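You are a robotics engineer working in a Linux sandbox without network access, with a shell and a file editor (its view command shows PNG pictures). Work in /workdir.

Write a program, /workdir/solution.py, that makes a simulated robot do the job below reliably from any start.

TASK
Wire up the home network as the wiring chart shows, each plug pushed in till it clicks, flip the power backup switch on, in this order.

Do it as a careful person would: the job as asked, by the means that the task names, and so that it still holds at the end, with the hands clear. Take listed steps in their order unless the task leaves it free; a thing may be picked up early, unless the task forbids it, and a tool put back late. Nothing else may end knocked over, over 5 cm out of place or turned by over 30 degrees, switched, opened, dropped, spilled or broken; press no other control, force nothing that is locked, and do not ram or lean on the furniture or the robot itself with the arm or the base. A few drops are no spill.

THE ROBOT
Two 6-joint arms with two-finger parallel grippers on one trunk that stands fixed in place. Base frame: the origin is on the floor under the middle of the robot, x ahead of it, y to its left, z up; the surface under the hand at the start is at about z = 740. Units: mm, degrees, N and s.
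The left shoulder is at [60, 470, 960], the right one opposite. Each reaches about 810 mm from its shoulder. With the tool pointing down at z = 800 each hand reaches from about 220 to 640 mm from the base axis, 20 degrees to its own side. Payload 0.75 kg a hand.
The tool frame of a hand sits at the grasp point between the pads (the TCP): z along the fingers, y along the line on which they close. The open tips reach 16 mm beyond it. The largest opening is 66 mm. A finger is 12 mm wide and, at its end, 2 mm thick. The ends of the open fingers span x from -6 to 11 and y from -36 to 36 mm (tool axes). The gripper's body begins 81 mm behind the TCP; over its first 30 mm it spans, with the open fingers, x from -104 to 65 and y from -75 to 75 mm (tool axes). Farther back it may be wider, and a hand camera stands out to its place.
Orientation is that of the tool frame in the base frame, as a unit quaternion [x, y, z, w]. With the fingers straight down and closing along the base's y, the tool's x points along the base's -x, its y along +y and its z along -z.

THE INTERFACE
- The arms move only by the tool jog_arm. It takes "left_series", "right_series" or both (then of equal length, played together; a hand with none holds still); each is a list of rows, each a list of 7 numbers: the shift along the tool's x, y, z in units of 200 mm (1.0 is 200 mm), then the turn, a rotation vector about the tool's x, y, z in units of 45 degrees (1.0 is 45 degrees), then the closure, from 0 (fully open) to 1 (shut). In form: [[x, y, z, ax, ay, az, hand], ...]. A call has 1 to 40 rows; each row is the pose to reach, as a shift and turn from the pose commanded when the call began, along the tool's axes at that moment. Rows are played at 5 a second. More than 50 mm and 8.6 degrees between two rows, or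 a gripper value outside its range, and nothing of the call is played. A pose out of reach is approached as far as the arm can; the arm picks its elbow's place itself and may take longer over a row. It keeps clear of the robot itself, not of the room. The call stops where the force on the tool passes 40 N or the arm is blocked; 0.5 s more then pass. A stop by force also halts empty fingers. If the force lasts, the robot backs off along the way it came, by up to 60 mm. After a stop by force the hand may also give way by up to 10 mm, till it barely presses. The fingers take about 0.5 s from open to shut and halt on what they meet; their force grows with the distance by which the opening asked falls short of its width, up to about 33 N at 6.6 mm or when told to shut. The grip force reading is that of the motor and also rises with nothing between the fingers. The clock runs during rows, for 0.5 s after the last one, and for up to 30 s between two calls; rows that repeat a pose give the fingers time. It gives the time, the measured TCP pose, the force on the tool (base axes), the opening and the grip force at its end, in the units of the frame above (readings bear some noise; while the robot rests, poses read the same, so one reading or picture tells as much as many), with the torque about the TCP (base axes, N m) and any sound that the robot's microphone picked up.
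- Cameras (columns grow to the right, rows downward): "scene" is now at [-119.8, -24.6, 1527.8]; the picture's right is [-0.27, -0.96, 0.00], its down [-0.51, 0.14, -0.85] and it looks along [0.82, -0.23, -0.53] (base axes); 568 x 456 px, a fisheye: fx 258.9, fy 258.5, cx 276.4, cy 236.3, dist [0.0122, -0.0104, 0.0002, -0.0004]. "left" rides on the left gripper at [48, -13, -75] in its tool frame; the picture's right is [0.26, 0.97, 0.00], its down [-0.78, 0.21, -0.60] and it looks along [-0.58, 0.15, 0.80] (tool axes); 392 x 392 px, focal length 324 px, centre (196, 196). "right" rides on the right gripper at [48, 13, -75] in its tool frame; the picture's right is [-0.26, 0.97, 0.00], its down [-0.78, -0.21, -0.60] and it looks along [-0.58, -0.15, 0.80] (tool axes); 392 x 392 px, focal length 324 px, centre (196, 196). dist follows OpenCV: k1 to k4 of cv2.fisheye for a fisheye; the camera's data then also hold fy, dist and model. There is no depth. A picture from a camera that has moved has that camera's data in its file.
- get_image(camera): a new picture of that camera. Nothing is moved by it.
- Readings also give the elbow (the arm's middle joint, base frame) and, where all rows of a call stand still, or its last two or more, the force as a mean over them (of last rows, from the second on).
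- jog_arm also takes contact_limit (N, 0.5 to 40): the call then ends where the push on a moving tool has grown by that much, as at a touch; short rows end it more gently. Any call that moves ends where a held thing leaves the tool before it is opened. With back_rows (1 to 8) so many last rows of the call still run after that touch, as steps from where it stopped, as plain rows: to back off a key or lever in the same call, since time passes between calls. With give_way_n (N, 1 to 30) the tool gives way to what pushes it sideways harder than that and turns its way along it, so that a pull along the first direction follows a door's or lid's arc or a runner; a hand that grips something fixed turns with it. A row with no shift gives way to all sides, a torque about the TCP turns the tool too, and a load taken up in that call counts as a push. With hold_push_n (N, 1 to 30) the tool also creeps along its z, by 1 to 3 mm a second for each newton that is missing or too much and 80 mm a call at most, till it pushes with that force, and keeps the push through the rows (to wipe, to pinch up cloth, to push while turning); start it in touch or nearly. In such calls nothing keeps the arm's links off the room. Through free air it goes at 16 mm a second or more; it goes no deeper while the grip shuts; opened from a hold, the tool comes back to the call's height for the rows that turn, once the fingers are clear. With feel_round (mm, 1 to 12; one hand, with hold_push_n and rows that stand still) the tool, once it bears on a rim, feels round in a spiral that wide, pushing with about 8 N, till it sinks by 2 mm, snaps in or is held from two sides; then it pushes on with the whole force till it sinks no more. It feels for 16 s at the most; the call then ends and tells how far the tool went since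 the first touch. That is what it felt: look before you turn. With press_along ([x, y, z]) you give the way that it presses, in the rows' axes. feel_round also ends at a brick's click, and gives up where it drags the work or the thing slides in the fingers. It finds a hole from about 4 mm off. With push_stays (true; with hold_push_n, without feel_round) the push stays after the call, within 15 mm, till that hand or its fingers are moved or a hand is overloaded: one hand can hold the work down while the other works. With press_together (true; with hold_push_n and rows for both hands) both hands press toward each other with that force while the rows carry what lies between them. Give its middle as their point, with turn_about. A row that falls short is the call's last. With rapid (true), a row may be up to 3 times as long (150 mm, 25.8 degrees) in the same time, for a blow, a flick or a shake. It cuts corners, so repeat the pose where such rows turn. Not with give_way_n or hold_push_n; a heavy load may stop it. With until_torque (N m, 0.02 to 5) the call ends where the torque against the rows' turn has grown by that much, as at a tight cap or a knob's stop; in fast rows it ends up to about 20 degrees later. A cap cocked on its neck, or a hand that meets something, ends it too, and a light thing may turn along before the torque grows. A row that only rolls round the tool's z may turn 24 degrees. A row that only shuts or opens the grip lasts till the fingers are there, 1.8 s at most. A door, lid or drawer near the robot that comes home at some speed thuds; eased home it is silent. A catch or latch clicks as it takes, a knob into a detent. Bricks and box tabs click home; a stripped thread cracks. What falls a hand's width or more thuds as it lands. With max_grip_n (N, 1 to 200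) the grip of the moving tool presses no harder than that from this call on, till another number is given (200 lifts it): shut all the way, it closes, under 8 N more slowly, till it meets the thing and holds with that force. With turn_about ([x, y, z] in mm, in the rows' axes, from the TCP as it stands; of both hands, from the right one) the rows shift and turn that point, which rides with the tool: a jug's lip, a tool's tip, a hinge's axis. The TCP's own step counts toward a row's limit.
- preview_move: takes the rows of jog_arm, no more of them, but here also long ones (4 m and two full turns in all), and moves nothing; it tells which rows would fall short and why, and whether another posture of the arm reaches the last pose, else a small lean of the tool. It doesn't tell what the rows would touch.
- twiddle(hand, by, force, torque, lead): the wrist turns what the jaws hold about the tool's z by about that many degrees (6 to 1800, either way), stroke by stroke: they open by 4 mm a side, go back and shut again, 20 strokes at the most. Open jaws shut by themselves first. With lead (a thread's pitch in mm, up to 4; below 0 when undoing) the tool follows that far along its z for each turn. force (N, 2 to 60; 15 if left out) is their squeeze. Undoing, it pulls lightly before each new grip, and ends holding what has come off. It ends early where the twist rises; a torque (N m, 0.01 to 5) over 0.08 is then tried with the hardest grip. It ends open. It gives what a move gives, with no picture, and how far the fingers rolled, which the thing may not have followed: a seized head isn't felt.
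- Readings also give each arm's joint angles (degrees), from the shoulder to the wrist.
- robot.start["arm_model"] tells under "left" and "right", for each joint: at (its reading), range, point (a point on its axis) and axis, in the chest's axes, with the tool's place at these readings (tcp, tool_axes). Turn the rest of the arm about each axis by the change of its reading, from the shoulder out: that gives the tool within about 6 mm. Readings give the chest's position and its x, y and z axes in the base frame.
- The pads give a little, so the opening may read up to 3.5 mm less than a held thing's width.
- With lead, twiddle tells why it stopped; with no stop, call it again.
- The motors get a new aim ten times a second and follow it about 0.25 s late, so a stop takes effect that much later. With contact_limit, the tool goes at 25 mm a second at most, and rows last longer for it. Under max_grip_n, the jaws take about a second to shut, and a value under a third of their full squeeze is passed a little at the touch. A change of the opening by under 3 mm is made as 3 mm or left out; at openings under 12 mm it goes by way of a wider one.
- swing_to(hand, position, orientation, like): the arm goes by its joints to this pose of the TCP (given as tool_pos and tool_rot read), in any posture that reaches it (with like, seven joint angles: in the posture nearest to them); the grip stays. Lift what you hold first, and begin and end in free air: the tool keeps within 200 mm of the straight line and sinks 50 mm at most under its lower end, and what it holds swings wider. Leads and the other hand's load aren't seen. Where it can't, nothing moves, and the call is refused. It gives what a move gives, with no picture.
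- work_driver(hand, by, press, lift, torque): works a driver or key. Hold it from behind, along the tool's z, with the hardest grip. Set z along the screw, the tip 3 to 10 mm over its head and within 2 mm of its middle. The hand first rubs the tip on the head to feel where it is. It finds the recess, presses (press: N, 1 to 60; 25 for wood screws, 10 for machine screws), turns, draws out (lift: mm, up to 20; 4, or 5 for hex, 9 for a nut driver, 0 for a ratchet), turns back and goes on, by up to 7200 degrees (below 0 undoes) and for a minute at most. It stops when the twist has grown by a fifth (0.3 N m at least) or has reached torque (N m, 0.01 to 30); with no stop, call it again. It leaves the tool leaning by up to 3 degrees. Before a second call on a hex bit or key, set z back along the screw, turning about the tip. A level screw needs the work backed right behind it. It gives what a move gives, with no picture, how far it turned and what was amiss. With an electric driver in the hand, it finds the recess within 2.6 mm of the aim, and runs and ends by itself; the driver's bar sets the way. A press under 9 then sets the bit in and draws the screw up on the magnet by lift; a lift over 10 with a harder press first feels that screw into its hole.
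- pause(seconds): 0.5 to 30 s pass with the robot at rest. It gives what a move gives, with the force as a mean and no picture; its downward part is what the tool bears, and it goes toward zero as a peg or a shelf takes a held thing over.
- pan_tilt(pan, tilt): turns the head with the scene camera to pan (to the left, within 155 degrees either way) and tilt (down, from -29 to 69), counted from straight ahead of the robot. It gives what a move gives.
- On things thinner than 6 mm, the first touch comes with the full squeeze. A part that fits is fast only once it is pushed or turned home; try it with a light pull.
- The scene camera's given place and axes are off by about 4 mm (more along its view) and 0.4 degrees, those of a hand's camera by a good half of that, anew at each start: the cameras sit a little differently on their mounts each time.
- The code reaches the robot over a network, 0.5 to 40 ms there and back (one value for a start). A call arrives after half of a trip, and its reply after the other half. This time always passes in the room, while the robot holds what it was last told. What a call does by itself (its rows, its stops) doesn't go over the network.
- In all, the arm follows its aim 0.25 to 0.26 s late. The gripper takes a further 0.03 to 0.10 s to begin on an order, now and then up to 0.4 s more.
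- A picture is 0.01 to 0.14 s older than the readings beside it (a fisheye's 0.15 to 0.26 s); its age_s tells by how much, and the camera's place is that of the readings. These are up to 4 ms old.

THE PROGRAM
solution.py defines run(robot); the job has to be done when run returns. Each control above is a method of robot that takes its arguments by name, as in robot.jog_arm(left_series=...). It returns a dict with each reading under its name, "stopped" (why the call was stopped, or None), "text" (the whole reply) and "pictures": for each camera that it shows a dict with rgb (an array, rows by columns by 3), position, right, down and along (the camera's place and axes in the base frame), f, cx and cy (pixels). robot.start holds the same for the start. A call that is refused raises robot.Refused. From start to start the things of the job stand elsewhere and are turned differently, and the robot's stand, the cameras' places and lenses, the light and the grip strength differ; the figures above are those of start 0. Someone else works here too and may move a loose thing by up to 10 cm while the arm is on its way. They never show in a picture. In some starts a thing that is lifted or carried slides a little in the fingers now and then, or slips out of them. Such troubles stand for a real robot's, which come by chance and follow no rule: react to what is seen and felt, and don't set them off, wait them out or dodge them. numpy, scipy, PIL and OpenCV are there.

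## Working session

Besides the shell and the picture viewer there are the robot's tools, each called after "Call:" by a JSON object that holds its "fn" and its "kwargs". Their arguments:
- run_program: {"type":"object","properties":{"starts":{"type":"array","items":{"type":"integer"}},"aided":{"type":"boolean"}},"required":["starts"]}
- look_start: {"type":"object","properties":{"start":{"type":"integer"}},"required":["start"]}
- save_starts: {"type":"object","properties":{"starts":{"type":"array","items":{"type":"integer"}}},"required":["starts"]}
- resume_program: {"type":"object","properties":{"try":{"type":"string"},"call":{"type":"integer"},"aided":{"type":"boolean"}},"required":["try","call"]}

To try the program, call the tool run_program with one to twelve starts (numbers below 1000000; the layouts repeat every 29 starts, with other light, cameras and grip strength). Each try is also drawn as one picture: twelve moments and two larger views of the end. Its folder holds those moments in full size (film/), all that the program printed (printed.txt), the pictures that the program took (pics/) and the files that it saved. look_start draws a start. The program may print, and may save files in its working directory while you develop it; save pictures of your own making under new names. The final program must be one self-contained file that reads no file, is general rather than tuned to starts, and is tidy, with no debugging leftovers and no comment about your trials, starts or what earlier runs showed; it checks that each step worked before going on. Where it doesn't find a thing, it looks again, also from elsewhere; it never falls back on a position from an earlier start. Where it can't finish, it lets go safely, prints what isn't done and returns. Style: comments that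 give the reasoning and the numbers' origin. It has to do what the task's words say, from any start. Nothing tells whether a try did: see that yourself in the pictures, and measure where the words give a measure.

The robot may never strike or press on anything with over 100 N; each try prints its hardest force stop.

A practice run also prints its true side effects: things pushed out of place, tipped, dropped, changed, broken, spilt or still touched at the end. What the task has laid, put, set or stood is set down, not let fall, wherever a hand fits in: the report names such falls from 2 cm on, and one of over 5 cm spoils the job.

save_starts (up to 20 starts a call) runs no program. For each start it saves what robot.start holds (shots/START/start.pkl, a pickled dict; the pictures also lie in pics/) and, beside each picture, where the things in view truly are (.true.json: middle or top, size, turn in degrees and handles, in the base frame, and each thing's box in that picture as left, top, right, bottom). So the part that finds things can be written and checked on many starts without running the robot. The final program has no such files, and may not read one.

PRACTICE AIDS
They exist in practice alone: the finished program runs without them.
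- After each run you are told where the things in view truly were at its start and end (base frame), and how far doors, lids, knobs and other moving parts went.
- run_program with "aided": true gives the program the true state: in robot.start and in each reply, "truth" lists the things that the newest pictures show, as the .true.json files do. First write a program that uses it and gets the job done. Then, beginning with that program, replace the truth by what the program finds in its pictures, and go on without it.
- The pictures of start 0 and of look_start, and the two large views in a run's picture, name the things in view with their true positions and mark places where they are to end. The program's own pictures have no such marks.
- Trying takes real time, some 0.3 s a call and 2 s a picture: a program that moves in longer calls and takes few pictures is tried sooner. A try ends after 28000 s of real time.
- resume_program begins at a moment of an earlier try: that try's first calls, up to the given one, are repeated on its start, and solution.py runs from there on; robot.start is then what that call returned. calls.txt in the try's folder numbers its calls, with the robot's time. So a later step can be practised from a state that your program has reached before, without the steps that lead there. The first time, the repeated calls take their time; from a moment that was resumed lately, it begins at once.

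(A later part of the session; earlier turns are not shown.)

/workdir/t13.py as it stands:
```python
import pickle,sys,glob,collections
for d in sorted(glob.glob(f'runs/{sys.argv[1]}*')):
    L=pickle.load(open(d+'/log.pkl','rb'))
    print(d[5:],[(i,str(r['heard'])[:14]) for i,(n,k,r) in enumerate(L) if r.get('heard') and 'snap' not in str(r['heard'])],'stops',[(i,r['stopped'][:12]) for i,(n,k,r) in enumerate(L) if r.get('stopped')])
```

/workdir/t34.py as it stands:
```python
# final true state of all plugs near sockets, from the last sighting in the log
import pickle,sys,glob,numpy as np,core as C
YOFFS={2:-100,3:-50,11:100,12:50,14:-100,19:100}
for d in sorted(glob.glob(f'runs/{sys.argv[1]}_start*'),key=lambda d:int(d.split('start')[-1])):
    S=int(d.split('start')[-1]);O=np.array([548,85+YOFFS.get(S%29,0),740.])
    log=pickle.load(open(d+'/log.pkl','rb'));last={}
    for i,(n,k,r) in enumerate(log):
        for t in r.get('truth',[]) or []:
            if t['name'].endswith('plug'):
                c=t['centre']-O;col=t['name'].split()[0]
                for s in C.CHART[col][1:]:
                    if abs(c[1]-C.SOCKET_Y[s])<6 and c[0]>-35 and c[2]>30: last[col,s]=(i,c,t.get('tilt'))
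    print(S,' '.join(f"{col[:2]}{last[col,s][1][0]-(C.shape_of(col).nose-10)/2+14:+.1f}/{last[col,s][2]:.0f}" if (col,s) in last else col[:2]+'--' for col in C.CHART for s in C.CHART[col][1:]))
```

```bash
cd /workdir; ls; python t34.py 038; python t13.py 038 | cut -c1-200 | head -60
```

```text
E.pkl
ba.py
ba2.pkl
ba2.py
ba3.py
base.py
boot.pkl
boot.py
build.sh
col.pkl
core.py
data.py
dev.py
e0.py
e1.py
e2.py
e3.py
e4.py
e5.py
e6.py
e7.py
e8.py
e_a.py
e_b.py
e_c.py
e_d.py
ed.py
exp.py
fing.pkl
fing.py
fing2.py
fix1.py
fix2.py
j1.py
j2.py
j3.py
j4.py
kfit.py
kfit2.py
kin.py
l1.txt
l2.txt
lag.pkl
lag.py
loc.py
loc1.py
model.pkl
mos.py
pics
plot.py
poses.pkl
rp.py
runs
seat.pkl
seat2.pkl
seat3.pkl
sfm.py
sfm0.pkl
sfm1.pkl
shots
solution.py
src
src_019
src_020
src_022
src_026
src_027
src_028
src_033
src_034
src_036
start0
t1.py
t10.py
t11.py
t12.py
t13.py
t14.py
t15.py
t16.py
t17.py
t18.py
t19.py
t2.py
t20.py
t21.py
t22.py
t23.py
t24.py
t25.py
t26.py
t27.py
t28.py
t29.py
t3.py
t30.py
t31.py
t32.py
t33.py
t34.py
t35.py
t36.py
t37.py
t38.py
t39.py
t4.py
t40.py
t41.py
t42.py
t43.py
t44.py
t45.py
t46.py
t47.py
t48.py
t49.py
t5.py
t50.py
t51.py
t52.py
t6.py
t7.py
t8.py
t9.py
tidy1.py
tidy2.py
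tools.py
tr.py
v
vec.py
156 ye-0.5/90 ye+0.5/90 bl+0.0/90 bl+0.0/91 or+0.0/90 or+0.0/90 bl+0.5/90 bl+0.5/90 pu+0.5/90 pu-0.5/91 gr+0.0/90 gr+0.0/90
350 ye+0.5/90 ye+0.5/90 bl+0.0/92 bl+0.0/91 or+0.0/92 or+0.0/90 bl+0.5/90 bl+0.5/90 pu+0.5/91 pu-0.5/90 gr+0.0/90 gr+0.0/90
418 ye-0.5/90 ye-0.5/91 bl+0.0/90 bl-1.0/88 or+0.0/91 or-1.0/92 bl-0.5/91 bl+0.5/90 pu+0.5/90 pu+0.5/91 gr+0.0/91 gr+0.0/90
446 ye+0.5/90 ye+0.5/90 bl+0.0/90 bl-1.0/93 or+0.0/91 or+0.0/90 bl-0.5/89 bl-0.5/89 pu-0.5/91 pu+0.5/91 gr+0.0/90 gr+0.0/90
466 ye+0.5/90 ye+0.5/90 bl+0.0/91 bl+0.0/90 or+0.0/89 or+0.0/90 bl+0.5/90 bl-0.5/90 pu+0.5/91 pu+0.5/91 gr+0.0/90 gr+0.0/90
493 ye-0.5/90 ye-0.5/90 bl+0.0/91 bl+0.0/91 or-1.0/92 or+0.0/91 bl-0.5/90 bl-0.5/91 pu-0.5/92 pu+0.5/91 gr+0.0/90 gr+0.0/90
523 ye-0.5/90 ye-0.5/91 bl+0.0/91 bl+0.0/92 or-- or+0.0/90 bl-0.5/91 bl-0.5/91 pu-0.5/91 pu+0.5/90 gr+0.0/90 gr+0.0/91
555 ye+0.5/90 ye+0.5/90 bl+0.0/92 bl-1.0/93 or+0.0/90 or+0.0/90 bl+0.5/90 bl-0.5/91 pu-0.5/91 pu-0.5/91 gr+0.0/90 gr+0.0/90
585 ye+0.5/90 ye+0.5/91 bl+0.0/90 bl+0.0/90 or+0.0/90 or+0.0/91 bl+0.5/90 bl-0.5/91 pu+0.5/91 pu-0.5/91 gr+0.0/91 gr+0.0/90
615 ye+0.5/90 ye+0.5/90 bl+0.0/92 bl+0.0/92 or+0.0/91 or+0.0/90 bl+0.5/90 bl-0.5/92 pu-0.5/92 pu-0.5/91 gr+0.0/91 gr+0.0/90
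645 ye-0.5/90 ye+0.5/90 bl+0.0/92 bl+0.0/92 or+0.0/89 or+0.0/92 bl+0.5/90 bl+0.5/90 pu-0.5/91 pu+0.5/90 gr+0.0/91 gr+0.0/90
680 ye+0.5/90 ye+0.5/90 bl+0.0/90 bl+0.0/90 or+0.0/91 or+0.0/91 bl-0.5/91 bl+0.5/90 pu+0.5/91 pu+0.5/90 gr+0.0/90 gr+0.0/90
038_start156 [(1155, 'click')] stops []
038_start350 [(1062, 'click')] stops []
038_start418 [(1153, 'click')] stops []
038_start446 [(1527, 'click')] stops []
038_start466 [(1066, 'click')] stops []
038_start493 [(1091, 'click')] stops []
038_start523 [] stops []
038_start555 [(1041, 'click')] stops []
038_start585 [(1014, 'click')] stops []
038_start615 [(1173, 'click')] stops [(298, 'stopped in r')]
038_start645 [(200, 'thud'), (1039, 'click')] stops []
038_start680 [(1063, 'click')] stops []
```

```bash
cd /workdir; python tr.py 038_start523 | cut -c1-220 | head -120
```

```text
038_start523 [1437] H 11 m 2 b 1
   [388] DRAG tugs orange from call 365 [(-55, 143, -67)] [[-80, 199], [-99, 237]] -> []
   [388] SWEEP orange 0 n=7
   [429] DRAG tugs orange from call 406 [(-17, 180, -38)] [[-62, 215], [-94, 240]] -> []
   [429] DRAG swings orange from call 430 [] None -> []
   [429] SWEEP orange -40 n=7
   [465] DRAG tugs orange from call 466 [(-14, 182, -43)] None -> [(-14, 182, -43)]
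   [465] DRAG swings orange from call 466 [(-14, 182, -43)] None -> [(-14, 182, -43)]
   [465] SWEEP orange 40 n=7
   [499] SWEEP GAVE UP orange
   [503] blue [-109 -248] yaw -17 x0.6 right p26 None room [14 14] cov 0 end 1 [-18 2 -2] lay [-170 -48] 55
   [922] DRAG tugs orange from call 923 [(-15, 181, -42)] None -> [(-15, 181, -42)]
   [922] DRAG swings orange from call 923 [(-15, 181, -42)] None -> [(-15, 181, -42)]
   [922] SWEEP orange 0 n=1
   [952] DRAG tugs orange from call 953 [(-14, 182, -42)] None -> [(-14, 182, -42)]
   [952] DRAG swings orange from call 953 [(-14, 182, -42)] None -> [(-14, 182, -42)]
   [952] SWEEP orange -40 n=1
   [979] orange [-143 242] yaw 63 x0.0 left p22 256 room [14 5] cov 25 end 2 !plug is no longer where it w
   [996] DRAG swings orange from call 997 [] None -> []
   [996] SWEEP orange 40 n=1
   [1020] DRAG tugs orange from call 1021 [(-15, 182, -43)] None -> [(-15, 182, -43)]
   [1020] DRAG swings orange from call 1021 [(-15, 182, -43)] None -> [(-15, 182, -43)]
   [1020] SWEEP GAVE UP orange
   [1022] DRAG tugs orange from call 1023 [(-15, 182, -43)] None -> [(-15, 182, -43)]
   [1022] DRAG swings orange from call 1023 [(-15, 182, -43)] None -> [(-15, 182, -43)]
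   [1022] SWEEP orange 0 n=1
   [1052] DRAG tugs orange from call 1053 [(-16, 183, -44)] None -> [(-16, 183, -44)]
   [1052] DRAG swings orange from call 1053 [(-16, 183, -44)] None -> [(-16, 183, -44)]
   [1052] SWEEP orange -40 n=1
   [1081] orange [-143 242] yaw 64 x0.0 left p22 256 room [14 5] cov 25 end 2 !plug is no longer where it w
   [1098] DRAG swings orange from call 1099 [] None -> []
   [1098] SWEEP orange 40 n=1
   [1122] DRAG tugs orange from call 1123 [(-14, 182, -43)] None -> [(-14, 182, -43)]
   [1122] DRAG swings orange from call 1123 [(-14, 182, -43)] None -> [(-14, 182, -43)]
   [1122] SWEEP GAVE UP orange
   [1124] DRAG tugs orange from call 1125 [(-14, 182, -43)] None -> [(-14, 182, -43)]
   [1124] DRAG swings orange from call 1125 [(-14, 182, -43)] None -> [(-14, 182, -43)]
   [1124] SWEEP orange 0 n=1
   [1154] DRAG tugs orange from call 1155 [(-14, 181, -42)] None -> [(-14, 181, -42)]
   [1154] DRAG swings orange from call 1155 [(-14, 181, -42)] None -> [(-14, 181, -42)]
   [1154] SWEEP orange -40 n=1
   [1181] orange [-143 242] yaw 64 x0.0 left p22 256 room [14 6] cov 25 end 2 !plug is no longer where it w
   [1198] DRAG swings orange from call 1199 [] None -> []
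   [1198] SWEEP orange 40 n=1
   [1234] DRAG tugs orange from call 1235 [(-14, 182, -42)] None -> [(-14, 182, -42)]
   [1234] DRAG swings orange from call 1235 [(-14, 182, -42)] None -> [(-14, 182, -42)]
   [1234] SWEEP GAVE UP orange
   [1250] CHECK ye0.9/0.99 or0.7/0.85 bl0.7/0.88 bl0.8/0.84 bl2.1/0.88 ye0.5/0.94 bl1.0/0.95 bl1.1/0.96 pu0.8/0.95 gr1.6/0.97 pu0.4/0.96 gr0.2/0.93 11
```

```bash
cd /workdir; cat src/p5_job.py
```

```text
# ------------------------------------------------------------------------------------------------
# The job
# ------------------------------------------------------------------------------------------------
# The rocker switch, by triangulation: its near end, which is pressed for on, and the red mark on
# its far end when it is off and when it is on.
ROCKER, MARK_OFF, MARK_ON = np.array([(51, 160, 75), (66, 160, 74.2), (64, 160, 77.5)])
# A plug in the fingers: its pose in the tool frame, as last seen and when the fingers had just
# shut; the socket that it is meant for; and its pose where it was taken.
Held = namedtuple('Held', 'colour pose gripped socket origin')


class Job:
    def __init__(self, robot):
        self.robot = robot
        self.arms = [Arm(robot, hand, pose()) for hand in ('left', 'right')]
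        self.active = None
        self.middle = 0.0               # the row's y straight ahead of the robot
        self.seated = {}                # socket: colour
        self.loose = []                 # Sightings
        self.traces = {colour: np.zeros(PLAN.shape[:2], np.float32) for colour in CHART}
        self.bad_pinches = []           # places at which a cable could not be gripped
        self.spots = {colour: [] for colour in CHART}   # where plugs have been laid down
        self.held = None
        self.switched = False

    # ---- getting to know the place

    def prepare(self):
        """Finds the row, then lets each arm learn its errors from pictures of it."""
        for arm in self.arms:           # out of the scene camera's way
            arm.move(tool_pose((300, 420 * arm.side, TABLE_Z + 310)))
        for pan, tilt in ((0, 48), (-15, 40), (15, 55)):
            self.robot.pan_tilt(pan=pan, tilt=tilt)
            row, score = find_row(self.robot.get_image(camera='scene')['pictures']['scene'])
            if score > .6:
                break
        else:
            raise Setback('the row of devices was not found')
        self.middle = -row[1, 3]
        for arm in self.arms:
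            arm.row = row
            arm.adopt(arm.errors)
        for arm in self.arms[::-1]:
            self.use(arm)
            self.calibrate(arm)

    def calibrate(self, arm):
        # From high and safe to low and close, with all joints at various angles.
        views = [tool_pose((x, self.middle + y * arm.side, z), yaw * arm.side, pitch)
                 for x, y, z, yaw, pitch in (
                     (-150, 250, 170, 0, 10), (-100, 330, 130, -25, 5), (-110, 300, 70, -20, 30),
                     (-80, 200, 65, 20, 20), (-140, 130, 120, 25, 25), (-90, 60, 110, -20, 25),
                     (-60, 30, 60, 0, 35), (-160, 50, 70, -15, 20))]
        arm.move(views[0])
        pictures = []
        for opening in (30, FULL_OPENING):
            arm.grip(opening)
            pictures.append((arm.picture(), arm.opening))
        arm.measure_mount(pictures)
        for view in views:
            arm.move(view)
            arm.orient(arm.picture(), arm.unhidden())
        if len(arm.fixes) < 5:
            raise Setback(f'the {arm.hand} hand could not make out the row')

    def park(self, arm):
        arm.travel(tool_pose((-220, self.middle + 420 * arm.side, 250)))

    def use(self, arm):
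        """Only one arm works at a time; the other waits high up on its own side."""
        if self.active not in (None, arm):
            self.park(self.active)
        self.active = arm

    # ---- looking

    def observe(self, sockets_too=False):
        """Takes a picture with the working hand, and learns from the row in it."""
        arm = self.active
        rgb, known = arm.picture(), arm.unhidden()
        for socket, colour in self.seated.items():
            known &= ~silhouette(arm.camera, colour, home(socket), 4)
        own = self.held and silhouette(arm.camera, self.held.colour, arm.tool @ self.held.pose, 8)
        arm.orient(rgb, known & ~own if self.held else known)
        if sockets_too:
            return View(rgb, arm.camera, arm.unhidden(), raised=True)
        return View(rgb, arm.camera, known, raised=bool(self.held))

    def face(self, point, distance, yaws=(0,), arms=None, steepest=-20):
        """Brings a hand's camera over a point, as steeply as it can be.  Tells whether one can."""
        arms = arms or sorted(self.arms, key=lambda arm: -arm.side * (point[1] - self.middle))
        for pitch, turned, arm in ((p, y, a) for p in range(steepest, 41, 10) for a in arms
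                                   for y in (*yaws, -25 * a.side)):
            tool = tool_pose((0, 0, 0), turned, pitch)
            # The fingers hide the lower part of the picture, so the point goes above its middle.
            tool = pose(point - apply(tool @ arm.mount, (0, -.1 * distance, distance))) @ tool
            if tool[2, 3] > 65 and arm.reaches(tool) and not collides(
                    tool, FULL_OPENING, obstacles(self.seated), 12):
                self.use(arm)
                arm.travel(tool)
                if arm.opening < 50:
                    arm.grip(FULL_OPENING)
                return True
        return False

    def look(self, point, *how):
        """Looks down on a point and notes what lies around it.  Returns the View, or None."""
        if not self.face(np.array(point, float), *how):
            return None
        view = self.observe()
        seen = view.at(view.table, plan_at(CABLE)) > .9
        for colour, trace in self.traces.items():
            trace[seen] = view.at(view.lead[colour], plan_at(CABLE))[seen]
        found = [plug for colour in CHART if self.open_sockets(colour)
                 for plug in view.loose_plugs(colour)]
        self.loose = found + [old for old in self.loose if not view.shows(old.pose)
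                              and not any(same_plug(new, old) for new in found)]
        return view

    def open_sockets(self, colour):
        return [socket for socket in CHART[colour][1:] if socket not in self.seated]

    def anchors(self, colour):
        """The places where a lead's cable comes out of its seated plugs."""
        return [np.array([-BODY - SLEEVE, SOCKET_Y[socket]])
                for socket in CHART[colour][1:] if socket in self.seated]

    def sighted(self, colour):
        return [plug for plug in self.loose if plug.colour == colour]

    def forget(self, colour):
        self.loose = [plug for plug in self.loose if plug.colour != colour]
        self.traces[colour][:] = 0

    def missing(self, colour):
        return len(self.sighted(colour)) < len(self.open_sockets(colour))

    def search(self, colour, places):
        """Looks at one place after another till no loose plug of this colour is missing."""
        for x, y in places:
            if self.missing(colour):
                self.look((x, y, 0), 290)

    def sweep(self, colour, yaw):
        """Searches the whole table, first along the lead's cable and before its socket."""
        self.forget(colour)
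        socket = circle((-130, SOCKET_Y[self.open_sockets(colour)[0]]), 2)
        unseen = (np.abs(PLAN - (-170, 5)) < (155, 435)).all(-1)
        for _ in range(20):
            if not (self.missing(colour) and unseen.any()):
                return
            away = distance_to((self.traces[colour] >= .5) | socket)
            x, y = PLAN[unseen][away[unseen].argmin()]
            unseen &= ~circle((x, y), 50)
            view = self.look((np.clip(x, -250, -60), y, 0), 290, [yaw])
            if view:                    # a plug is found only where 30 mm show all round it
                hidden = view.at(view.known, plan_at(CABLE)) < .9
                unseen &= widened(hidden, 30) | ~circle(view.camera[:2, 3], 300)

    def survey(self):
        # Pictures from 290 mm span 340 mm, so places 150 mm apart show everything twice.
        for y in np.arange(370, -400, -150):
            for x in (-250, -115):
                self.look((x, y, 0), 290)

    def course(self, colour):
        """The places that a lead covers: the largest patch of its colour, bridged where others
        cross it.  That leaves out shadows which pass for black."""
        mask = cv2.morphologyEx(np.uint8(self.traces[colour] > .5), cv2.MORPH_OPEN, np.ones((2, 2)))
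        labels = cv2.connectedComponents(cv2.dilate(mask, np.ones((17, 17))))[1] * mask
        return PLAN[labels == np.bincount(labels[labels > 0], minlength=2)[1:].argmax() + 1]

    def clutter(self, colour):
        """A map of what is in a lead's way: the other leads, and all under the finished ones."""
        others = sum(trace for name, trace in self.traces.items() if name != colour)
        loops = [under_loop(name) for name in CHART
                 if name != colour and not self.open_sockets(name)]
        return np.clip(others + sum(loops), 0, 1)

    # ---- dragging leads into the open

    def open_end(self, colour):
        """The place midway between a loose lead's plugs."""
        plugs, course = [plug.pose[:2, 3] for plug in self.sighted(colour)], self.course(colour)
        if len(plugs) != 2:             # an untouched lead has them toward the row
            plugs = course[course[:, 0] > course[:, 0].max() - 50]
        return np.mean(plugs, 0)

    def pinch_pose(self, arm, yaw, pitch, place, leans):
        """The hand on a cable; near the robot it has to lean away from the trunk.  Or None."""
        tools = (pinch(place, yaw, pitch, lean) for lean in leans)
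        return next((tool for tool in tools if arm.reaches(tool, WRIST_REACH - 10)
                     and not collides(tool, 20, obstacles(self.seated))), None)

    def ways_to_pinch(self, place, direction, arms):
        """The arms, yaws and pitches with which a cable can be pinched, best first."""
        # Of the two ways round, the hand takes the one that points away from its own side.
        ways = [(arm, wrapped(2 * (direction + 70 * arm.side)) / 2 - 70 * arm.side, pitch)
                for pitch in (0, 20, -20, 35)
                for arm in sorted(arms, key=lambda arm: -arm.side * (place[1] - self.middle))]
        # Leaning by more than 10 degrees, the upper finger would pass over the cable.
        return [way for way in ways if self.pinch_pose(*way, place, (0, 10)) is not None]

    def pinches(self, colour, merit):
        """Places to pinch a cable and its direction there, best first.

        Their merit is given for each place of the lead's course, as mm from its ends.
        """
        course = self.course(colour)
        if len(course) < 400:           # less than a third of a lead
            return
        merit = (merit - 400 * on_plan(cv2.blur(self.clutter(colour), (25, 25)), course)
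                 - 5 * np.maximum(0, EDGE - course[:, 0]))
        for place in self.bad_pinches:
            merit[np.linalg.norm(course - place, axis=1) < 15] = 0
        while merit.max() > 80:         # nearer to an end, the lead no longer follows as a whole
            near = np.linalg.norm(course - course[merit.argmax()], axis=1) < 11
            merit[near] = 0
            place = course[near].mean(0)
            yield place, direction_of(np.linalg.svd(course[near] - place)[2][0])

    def useful_drags(self, colour, bend, avoid):
        """The drags that leave a lead's plugs easier to take than now, best first.

        The lead has to get off the places that are marked in the map `avoid`.
        """
        course, front, clutter = self.course(colour), self.open_end(colour), self.clutter(colour)
        away = np.linalg.norm(course - bend, axis=1)
        ends = course[away > min(np.linalg.norm(front - bend), away.max()) - 35]
        crowding, others = cv2.blur(clutter, (41, 41)), widened(clutter, 12)
        sockets = np.array([(0, SOCKET_Y[socket]) for socket in CHART[colour][1:]])
        _, helper, pitch = self.inserters(colour, CHART[colour][1])[0]

        def trouble(drag):
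            plugs, whole = dragged(ends[::8], drag), dragged(course[::8], drag)
            middle = dragged(front, drag)
            tool = tool_pose((*plugs.mean(0), 20), direction_of(middle - drag.places[-1]), pitch)
            # When the first end is plugged in, the other one is pulled to within 220 mm of it.
            way = max(sockets - middle, key=np.linalg.norm)
            pulled = plugs + way * max(0, 1 - 220 / np.linalg.norm(way))
            return (30 * on_plan(crowding, plugs, 1).mean() + 6 * on_plan(clutter, whole, 1).mean()
                    + 2.5 * on_plan(crowding, pulled, 1).mean()
                    + max(0, np.linalg.norm(way) - 270) / 60
                    + ramp(helper.stretch(tool), WRIST_REACH - 60, WRIST_REACH)
                    + 3 * ramp(plugs[:, 0].min(), EDGE + 70, EDGE + 20)
                    + min(5, on_plan(avoid, whole).sum()))

        def effort(drag):
            sweeping = np.mean([on_plan(others, dragged(course[::8], drag, k)).mean()
                                for k in range(11, 32, 4)])
            return (1 + np.linalg.norm(np.diff(drag.places, axis=0), axis=1).sum() / 600
                    + drag.squeeze / 15 + 10 * sweeping)

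        as_it_lies = trouble(Drag([bend], [0], 0))
        options = sorted(((trouble(drag) + effort(drag), drag) for drag in drags(bend, front)),
                         key=lambda option: option[0])
        return [drag for cost, drag in options[:25] if cost < as_it_lies]

    def plan_drag(self, colour, avoid, arms):
        """The arm and its poses for dragging a lead to a better place, or None."""
        if not len(self.course(colour)):
            return None
        away = np.linalg.norm(self.course(colour) - self.open_end(colour), axis=1)
        pinches = ((bend, self.ways_to_pinch(bend, direction, arms))
                   for bend, direction in self.pinches(colour, away))
        for bend, ways in islice((pinch for pinch in pinches if pinch[1]), 3):
            options = self.useful_drags(colour, bend, avoid)
            if not options:
                break
            for drag, (arm, yaw, pitch) in product(options, ways):
                tools = (self.pinch_pose(arm, yaw + drag.turns[k], pitch, drag.places[k],
                                         (0, 10, 20, 30)) for k in (31, 23, 15, 7, 0))
                tools = list(takewhile(lambda tool: tool is not None, tools))
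                if len(tools) == 5:
                    return arm, tools[::-1]
        return None

    def draw_out(self, colour, avoid):
        """Drags a lead by its bend, if that helps.  Tells whether it touched the lead."""
        plan = self.plan_drag(colour, avoid, self.arms)
        if plan:
            arm, tools = plan
            self.look((*tools[0][:2, 3], 0), 220, [arm.yaw(tools[0])], [arm])
            plan = self.plan_drag(colour, avoid, [arm])
        if plan is None:
            return False
        arm, tools = plan
        front = self.open_end(colour)
        end = self.drag(colour, arm, tools, 18)     # the fingertips pass over loose plugs
        plugs = apply(end @ inverse(tools[0]), (*front, 0))[:2]
< truncated lines 293-689 >
...    if off[0] > (-2.2 if np.hypot(*off[1:3]) < .9 else -1):
                break
            ahead = 3.5 if off[0] < -8 else 1.5 if off[0] < -2.2 else .6
            if not arm.nudge(np.r_[ahead, -.4 * off[1:]]):
                return 'blocked', None
            slack.append(arm.lag)
        if np.hypot(*off[1:3]) > 1.3 or len(slack) < 3:
            return 'blocked', None
        slack, force, landed = np.mean(slack[-3:], 0), 0.0, None
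        clicks = arm.heard.count('snap')
        # A nose that has gone in askew jams, and is freed by rocking the plug about its tip.
        tilt, tilts = 0, [2, 4, 6, 3, 0, -2, -4, -6, -3, 0]
        for _ in range(50):
            before = (arm.tool @ tip)[:3, 3]
            # Outside, the tip is steered to the goal; inside, the socket guides it.
            aside = (goal[:3, 3] - before) * [0, .5, .5] * (before[0] < 1.2)
            target = pose(before + aside + (1.2, 0, 0), turn(y=tilt)) @ inverse(tip)
            going = arm.press(target, slack, (force, 0, 0), before)
            now = (arm.tool @ tip)[:3, 3] - mouth
            if landed is None and now[0] > -.3:
                landed = now[1:]
            if arm.heard.count('snap') > clicks:
                if going:               # a last push, to be sure that it is all the way in
                    arm.press(pose((.6, 0, 0)) @ arm.tool, slack, (min(force, 12), 0, 0), before)
                break
            # On a device's front the tip gives by under 1 mm; with 11 N it is 4 mm into a socket.
            if not going or not tilts or (now[0] < 2.4 and force > 11):
                break
            if force > 19 and now[0] - before[0] < .5:
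                tilt = tilts.pop(0)
            # The arm's spring is about 2.6 N per mm: what the step fell short is asked as force.
            # Sockets take up to 19 N, and with the joints' friction 40 N stop the arm.
            force = np.clip(force + 2.6 * (1.2 - (now[0] - before[0])), 0, 21)
        arm.aim(arm.angles)
        clicked = arm.heard.count('snap') > clicks and now[0] > nose - 7
        ending = 'home' if clicked else 'missed' if now[0] < 2.4 else 'stuck'
        return ending, now[1:] if landed is None else landed

    def back_off(self):
        arm = self.active
        arm.move(pose((-8, 0, 0)) @ arm.tool, step=2)
        away = -BODY / 2 - shape_of(self.held.colour).nose - 42 - (arm.tool @ self.held.pose)[0, 3]
        arm.move(pose((away, 0, 0)) @ arm.tool, step=6)

    def plug_in(self):
        """Pushes the held plug home.  After a miss the likeliest place left is tried next."""
        arm, colour, socket = self.active, self.held.colour, self.held.socket
        places = lattice(np.arange(-5, 5.1, .25), np.arange(-6, 6.1, .25), [0])[:, :2]
        belief = (1 + (places ** 2 / [1.0, 1.7]).sum(1) / 3) ** -2.5

        def catches(landed):            # a socket's funnel takes a tip that is 1.5 mm off
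            return ramp(np.abs(places - landed).max(1), 2.0, 1.0)

        offset, endings = np.zeros(2), Counter()
        while endings.total() < 9 and endings['stuck'] < 2 and endings['missed'] < 5:
            self.check_grip()
            tool = home(socket) @ inverse(self.held.pose)
            if not arm.reaches(tool, 600) or collides(tool, arm.opening, obstacles([]), -1):
                raise Setback('the plug has tipped in the fingers')
            ending, landed = self.push(offset)
            if ending == 'home':
                self.seated[socket] = colour
                self.let_go()
                return
            endings[ending] += 1
            if ending != 'blocked':
                belief = belief * (1 - (.9 if ending == 'missed' else .3) * catches(landed))
                offset = max(places[::7], key=lambda place: belief @ catches(place))
            self.back_off()
        raise Setback('the plug would not go in')

    def handle(self, plug, socket, grasp):
        """Takes a plug and plugs it in or lays it down, then looks where its lead has got to.

        Tells whether all went as planned.
        """
        arm, colour, went_well = grasp.arm, plug.colour, True
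        places = [other.pose[:2, 3] for other in self.sighted(colour) if other is not plug]
        try:
            grasp = self.take(plug, socket, grasp)
            if self.liftable(colour):
                places.insert(0, self.lift_out())
            if grasp.socket:
                before = pose((-shape_of(colour).nose - 42, 0, 0)) @ home(socket)
                arm.travel(before @ inverse(self.held.pose), 90)
                self.plug_in()
        except Setback as setback:
            print(f'{colour} plug: {setback}')
            went_well = False
        self.forget(colour)
        if socket not in self.seated:
            places[:0] = self.put_down() + [plug.pose[:2, 3]]
        # An end that is dragged follows the other one.
        between = (plug.pose[1, 3] + SOCKET_Y[socket]) / 2
        self.search(colour, places + [(-130, between), (-220, plug.pose[1, 3])])
        return went_well

    def put_down(self):
        """Empties the working hand and lifts it.  Returns the place of a plug that it let go."""
        arm = self.active
        if self.holding():
            spot = self.free_spot()
            try:
                self.lay_down(spot)
                return [spot[:2, 3]]
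            except Setback as setback:  # then it goes down right where it is
                print(f'Setback: {setback}')
                arm.move(pose((0, 0, min(0, 3 - lowest_tip(arm.tool, 0)))) @ arm.tool, step=6)
        places = [arm.tool[:2, 3]] if self.held else []
        if self.held or arm.tool[2, 3] < 60:
            self.let_go()
        return places

    def look_closely(self, plug, arm):
        """Things move, so a plug is taken only after a close look.  Returns that View."""
        view = self.look(plug.pose[:3, 3], 190, [heading(plug.pose)], [arm])
        self.loose = [other for other in self.loose if other is not plug]
        found = any(same_plug(new, plug) for new in self.loose)
        body = apply(plug.pose, lattice(np.arange(-12, 13, 2), np.arange(-4, 5, 2), [0]))
        if view and not found and view.at(view.lead[plug.colour], body[None]).mean() > .25:
            # It is still there, but something hangs over it.
            self.loose.append(plug._replace(view=view, covered=np.ones(len(ALONG), bool)))
        return view

    def wire(self, colour):
        """Works on one lead till both its ends are in or a plug pops out.  False if it gives up."""
        sweeps, tugs, swings, mishaps, drags_tried, close = 0, 0, 0, 0, Counter(), None
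        for _ in range(30):
            if not self.open_sockets(colour) or self.popped():
                return True
            plug, socket, grasp = self.choose(colour, close)
            if grasp and plug.view is not close:
                close = self.look_closely(plug, grasp.arm)
                continue
            ready = self.liftable(colour) and grasp and grasp.cost < 5 and mishaps < 2
            if not ready and self.make_room(colour, drags_tried, mishaps):
                continue
            if plug is None and self.anchors(colour) and swings < sweeps:
                swings += 1
                if self.swing(colour):
                    continue
            stuck = grasp is None or mishaps > 1
            if plug and not ready and tugs < 3 and (
                    stuck or grasp.cost > 8 or self.caught(plug, socket)):
                tugs, mishaps = tugs + 1, 0
                if self.tug(plug, socket) or stuck and self.anchors(colour) and self.swing(colour):
                    continue
            if grasp and mishaps < 4:
                mishaps += not self.handle(plug, socket, grasp)
            elif not grasp and sweeps < 3:
                self.sweep(colour, (0, -40, 40)[sweeps])
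                sweeps += 1
            else:
                break
        return False

    # ---- checking

    def popped(self):
        return any('pop' in arm.heard for arm in self.arms)

    def inspect(self):
        """Looks at every plug in its socket; one that has come out has to be plugged in again.

        Returns how far (mm) each of the others seems to have been drawn out.
        """
        for arm in self.arms:
            arm.heard = ''
        view, gaps = None, {}
        for socket in sorted(self.seated, key=lambda socket: -self.active.side * SOCKET_Y[socket]):
            colour, fits = self.seated[socket], []
            for yaw in (None, 0, 35, -35):      # at first, the last picture may do
                place = home(socket)[:3, 3] - (0, 40 * self.active.side, 0)
                if yaw is not None and self.face(place, 190, [yaw]):
                    view = self.observe(sockets_too=True)
                if view and view.shows(home(socket)):
                    fits.append(fit_seated(colour, view, home(socket)))
                # Plugs that are home agree by 0.8 (black ones) to 1, and seem up to 0.7 mm out.
                clear = [gap for gap, agreement in fits if agreement > .7]
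                gap, agreement = max(fits, key=lambda fit: fit[1], default=(0, 0))
                if agreement > .85 and np.median(clear) < .75:
                    break
            if agreement < .5:
                del self.seated[socket]
            else:
                gaps[socket] = max(0, np.median(clear or gap))
        return gaps

    def press_home(self, socket, gap):
        """Grips a plug in its socket and presses it in; one that hangs loose is plugged in anew."""
        colour = self.seated[socket]
        _, arm, pitch = self.inserters(colour, socket)[0]
        shape, plug = shape_of(colour), pose((-gap, 0, 0)) @ home(socket)
        grasp = Grasp(0, arm, plug @ hold(colour, pitch), shape.width + 10 + gap, socket)
        self.hover(arm, grasp.tool, 40)
        self.come_down(grasp, shape.height)
        self.seize(colour, plug, socket)
        clicks = arm.heard.count('snap')
        ahead = arm.readings_for(pose((3, 0, 0)) @ arm.tool, arm.angles)
        slack = SLACK * np.sign(ahead - arm.angles)
        for force in (5, 10, 14, 16) + (19, 21, 21) * int(gap > 1.5):
            if not arm.press(pose((.6, 0, 0)) @ arm.tool, slack, (force, 0, 0), plug[:3, 3]):
                break
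        arm.aim(arm.angles)
        # A socket's catch holds over the last 4 mm; from farther out the plug has to click again.
        if gap > 3 and arm.heard.count('snap') == clicks:
            del self.seated[socket]
            self.back_off()
            self.plug_in()
        else:
            self.let_go()

    def wire_all(self):
        """Wires lead after lead, and inspects the sockets after any pop and at the end.

        A jerk on a cable can draw its plug out by 3 mm without a sound, and pictures tell that only
        within 1.5 mm.  So when all are in, each plug is pressed home once more.
        """
        self.survey()
        tries, put_off, gaps = Counter(), Counter(), None
        for _ in range(100):
            todo = [colour for colour in CHART if self.open_sockets(colour) and tries[colour] < 4]
            due = [socket for socket, gap in (gaps or {}).items()
                   if (gap > 2 or not todo) and tries[socket] < 4]
            try:
                if self.popped() or (gaps is None and not todo):
                    gaps = self.inspect()
                elif due:
                    socket = min(due, key=lambda socket: -self.active.side * SOCKET_Y[socket])
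                    tries[socket] += 1
                    self.press_home(socket, gaps.pop(socket))
                elif todo:              # a hard lead waits till the others are out of its way
                    colour, gaps = min(todo, key=lambda colour: put_off[colour]), None
                    tries[colour] += 1
                    put_off[colour] += not self.wire(colour)
                else:
                    return
            except TROUBLES as setback:
                print(f'Setback: {setback}')
                self.put_down()

    # ---- the switch

    def switch_is_on(self):
        """Tells by the red mark, which rises by 3 mm; seen from a low angle that shifts it."""
        arm = self.active
        if not self.face(MARK_ON, 170, [0], [arm], 20):
            raise Setback('the switch can\'t be looked at')
        rgb = arm.picture()
        arm.orient(rgb, arm.unhidden())
        far_end = lattice(np.arange(58, 74, .25), np.arange(154, 166, .25), [75])
        pixels = project(arm.camera, far_end)
        colours = sample(rgb.astype(np.float32), pixels[None])[0] + 8
        red = np.log(colours[:, 0] / colours[:, 1])
        weight = np.clip(red - (np.median(red) + red.max()) / 2, 0, None) + 1e-9
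        mark = weight @ pixels / weight.sum()
        off, on = np.linalg.norm(project(arm.camera, [MARK_OFF, MARK_ON]) - mark, axis=1)
        return on < off

    def flip_switch(self):
        """Presses the rocker's near end down with the shut fingertips, mm by mm, till it clicks."""
        arm = self.arms[0]
        self.use(arm)
        # Pitched like this, the tips touch with one corner and the hand stays off the chart.
        tool = tool_pose((0, 0, 0), 0, 25)
        tool = pose(ROCKER - apply(tool, FINGER[2])) @ tool
        self.switch_is_on()             # its picture lets the arm learn this posture
        for _ in range(3):
            arm.travel(pose((0, 0, 25)) @ tool)
            arm.grip(0)
            arm.move(pose((0, 0, 9)) @ tool, step=6)
            arm.nudge(difference(pose((0, 0, 6)) @ tool, arm.tool))
            clicks = arm.heard.count('click')
            for _ in range(12):         # 6 mm of way, then at most 15 N on the arm's spring
                step = difference(tool, arm.tool) / 2
                step[2] = -1
                if not arm.nudge(step) or arm.heard.count('click') > clicks:
                    break
            arm.move(pose((0, 0, 30)) @ arm.tool, step=8)
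            self.switched = self.switch_is_on()
            if self.switched:
                return

    def withdraw(self):
        """Lays down whatever is held and takes the working hand away from the table."""
        if self.active:
            self.put_down()
            self.park(self.active)


def run(robot):
    job = Job(robot)
    try:
        job.prepare()
        job.wire_all()
        if len(job.seated) == 2 * len(CHART):   # the power comes on only when all is wired
            job.flip_switch()
    except TROUBLES as setback:
        print(f'Stopped: {setback}')
    try:
        job.withdraw()
    except TROUBLES as setback:
        print(f'The hand could not be withdrawn: {setback}')
    undone = [f'{colour} lead to {device} {label}' for colour in CHART
              for device, label in job.open_sockets(colour)]
    if not job.switched:
        undone.append('power backup switch')
    print('Not done: ' + ', '.join(undone) if undone else 'All is wired, and the switch is on.')
```

```bash
cd /workdir; python tr.py 038_start523 -a | cut -c1-220 | head -30; cat runs/038_start523/printed.txt | head -30; cat t9.py; cat t48.py; cat rp.py
```

```text
038_start523 [1437] H 11 m 2 b 1
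   [48] SWEEP 0 n=12
   [78] yellow [-115 104] yaw 12 x0.0 left p23 22 room [14 14] cov 0 end 1 [13 2 1] H
   [136] yellow [-125 165] yaw 33 x0.0 left p22 304 room [14 14] cov 0 end 2 [34 0 0] H
   [187] black [-63 252] yaw 15 x0.7 left p22 66 room [14 14] cov 0 end 1 [15 0 5] lay LIFT (-243, 281, -70, 0) (-130, 27, -60, 0) [-200 256] H
   [245] black [-48 146] yaw 10 x0.0 left p22 135 room [14 14] cov 0 end 2 [11 1 5] H
   [301] orange [-90 3] yaw -3 x2.6 left p22 185 room [14 14] cov 0 end 1 [-2 0 2] lay LIFT (-243, 325, -70, 0) (-130, 71, -60, 0) [-200 300] H
   [388] DRAG tugs orange from call 365 [(-55, 143, -67)] [[-80, 199], [-99, 237]] -> []
   [388] SWEEP orange 0 n=7
   [429] DRAG tugs orange from call 406 [(-17, 180, -38)] [[-62, 215], [-94, 240]] -> []
   [429] DRAG swings orange from call 430 [] None -> []
   [429] SWEEP orange -40 n=7
   [465] DRAG tugs orange from call 466 [(-14, 182, -43)] None -> [(-14, 182, -43)]
   [465] DRAG swings orange from call 466 [(-14, 182, -43)] None -> [(-14, 182, -43)]
   [465] SWEEP orange 40 n=7
   [499] SWEEP GAVE UP orange
   [503] blue [-109 -248] yaw -17 x0.6 right p26 None room [14 14] cov 0 end 1 [-18 2 -2] lay [-170 -48] 55
   [538] blue [-125 -304] yaw -35 x0.2 right p34 -131 room [14 14] cov 0 end 1 [-35 1 -1] m H
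   [613] blue [-159 -17] yaw 63 x0.0 left p26 -22 room [14 14] cov 0 end 2 [64 2 2] H
   [669] purple [-73 -355] yaw 24 x0.0 right p22 -175 room [14 14] cov 0 end 1 [24 1 -2] b m H
   [756] purple [-87 -340] yaw -47 x0.0 right p22 -300 room [14 14] cov 0 end 2 [-47 1 -1] H
   [807] green [-138 -152] yaw -12 x0.0 right p22 -392.5 room [14 14] cov 0 end 1 [-12 2 -2] lay LIFT (-220, -102, 0, -40) (-130, -432, -60, 0) [-200 -202] H
   [867] green [-258 -164] yaw 106 x0.0 right p22 -219 room [14 14] cov 0 end 2 [106 0 3] H
   [922] DRAG tugs orange from call 923 [(-15, 181, -42)] None -> [(-15, 181, -42)]
   [922] DRAG swings orange from call 923 [(-15, 181, -42)] None -> [(-15, 181, -42)]
   [922] SWEEP orange 0 n=1
   [952] DRAG tugs orange from call 953 [(-14, 182, -42)] None -> [(-14, 182, -42)]
   [952] DRAG swings orange from call 953 [(-14, 182, -42)] None -> [(-14, 182, -42)]
   [952] SWEEP orange -40 n=1
   [979] orange [-143 242] yaw 63 x0.0 left p22 256 room [14 5] cov 25 end 2 !plug is no longer where it w
orange lead: the fingers closed to 0.0 mm on the cable
orange plug: the plug is no longer where it was
orange plug: the plug is no longer where it was
orange plug: the plug is no longer where it was
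Not done: orange lead to modem 9V, power backup switch
from t6 import *
def draw(n,scale=1.3,truth=True):
    im=cv2.resize(n['rgb'],None,fx=scale,fy=scale,interpolation=cv2.INTER_CUBIC)
    im=(255*(im/255.)**.6).astype(np.uint8)
    def hull(colour,T,c):
        for part in C.solids(colour):
            p=(C.project(n['camera'],C.apply(T,part))+.5)*scale-.5
            if np.abs(p).max()<3000: cv2.polylines(im,[np.round(cv2.convexHull(p.astype(np.float32))[:,0]*4).astype(np.int32)],True,c,1,cv2.LINE_AA,2)
    if n['held']:
        hull(n['held'][0],n['tool']@n['held'][1],(0,255,0))
        if truth:
            for t in n['truth'] or []:
                if t['name'].startswith(n['held'][0]) and t['name'].endswith('plug'): hull(n['held'][0],tpose(t,n['origin']),(255,0,0))
    cv2.putText(im,f"{n['call']} {n['tag']} {n['hand']}",(3,14),0,.5,(255,255,0),1)
    return im
if __name__=='__main__':
    N=notes(sys.argv[1]);calls=[int(a) for a in sys.argv[2:]]
    save('a',grid([draw(min(N,key=lambda n:abs(n['call']-c))) for c in calls],3))
from rp import *;import core as C;from tools import *
np.set_printoptions(precision=1,suppress=True,linewidth=170)
J=state('037_start350',716);p=J.sighted('blue')[0];k=J.open_sockets('blue')[0]
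places,yaws=C.cable_behind(J.traces['blue'],p.pose);print(J.caught(p,k),len(places));print(places.T,yaws)
import sys
def tr(fr,ev,arg):
    if fr.f_code.co_name=='tugs':
        def l(fr,ev,arg):
            if ev=='return': print('costs',fr.f_locals['costs']);print({k:fr.f_locals.get(k) for k in('k','free','end')})
            return l
        return l
sys.settrace(tr);print(list(J.tugs(p,k)));sys.settrace(None)
def plan(J):
    COL=dict(yellow=(200,170,0),orange=(255,90,0),black=(0,0,0),blue=(0,80,255),purple=(150,0,200),green=(0,160,0))
    im=np.full(C.PLAN.shape[:2]+(3,),235,np.uint8)
    for c,t in J.traces.items(): im[t>.5]=COL[c]
    return im[::-1,::-1].copy()
save('a',np.vstack([plan(J),plan(state('037_start350',627)),plan(state('037_start156',788))]),1.3)
# exact replay of a run up to some calls; saves the job's state as plain data; state(run,call) rebuilds it on the current core
import pickle,sys,os,numpy as np
class Stop(BaseException): pass
class R:
    class Refused(Exception): pass
def plain(J):
    V=lambda v:None
    return dict(middle=J.middle,seated=dict(J.seated),traces={k:v.copy() for k,v in J.traces.items()},bad_pinches=list(J.bad_pinches),held=J.held and tuple(J.held),
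      loose=[(p.colour,p.pose,p.room,p.covered,dict(p.view.__dict__)) for p in J.loose],active=J.active.hand,
      arms=[{k:v for k,v in a.__dict__.items() if k!='robot'} for a in J.arms])
def replay(run,calls):
    L=pickle.load(open(f'runs/{run}/log.pkl','rb'));src=open(f'runs/{run}/solution.py').read();src=src[:src.index('\nimport pickle, time')]
    G={'__name__':'old'};exec(src,G);i=[0];J=[]
    class Rob(R):
        start=L[0][2]
        def __getattr__(s,n):
            def g(**k):
                i[0]+=1
                if i[0] in calls: pickle.dump(plain(J[0]),open(f'runs/{run}/state{i[0]}.pkl','wb'))
                if i[0]>=max(calls): raise Stop
                assert L[i[0]][0]==n,(i,n,L[i[0]][0]);return L[i[0]][2]
            return g
    J.append(G['Job'](Rob()))
    try: J[0].prepare();J[0].wire_all()
    except Stop: pass
def state(run,call):
    import core as C
    S=pickle.load(open(f'runs/{run}/state{call}.pkl','rb'));r=R();r.start=pickle.load(open(f'runs/{run}/log.pkl','rb'))[0][2];J=C.Job(r)
    for a,d in zip(J.arms,S.pop('arms')): a.__dict__.update(d)
    def view(d): v=C.View.__new__(C.View);v.__dict__.update(d);return v
    J.loose=[C.Sighting(*p[:4],view(p[4])) for p in S.pop('loose')];J.active=J.arms[S.pop('active')=='right'];h=S.pop('held');J.held=h and C.Held(*h);J.__dict__.update(S)
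    return J
if __name__=='__main__': replay(sys.argv[1],[int(a) for a in sys.argv[2:]])
```

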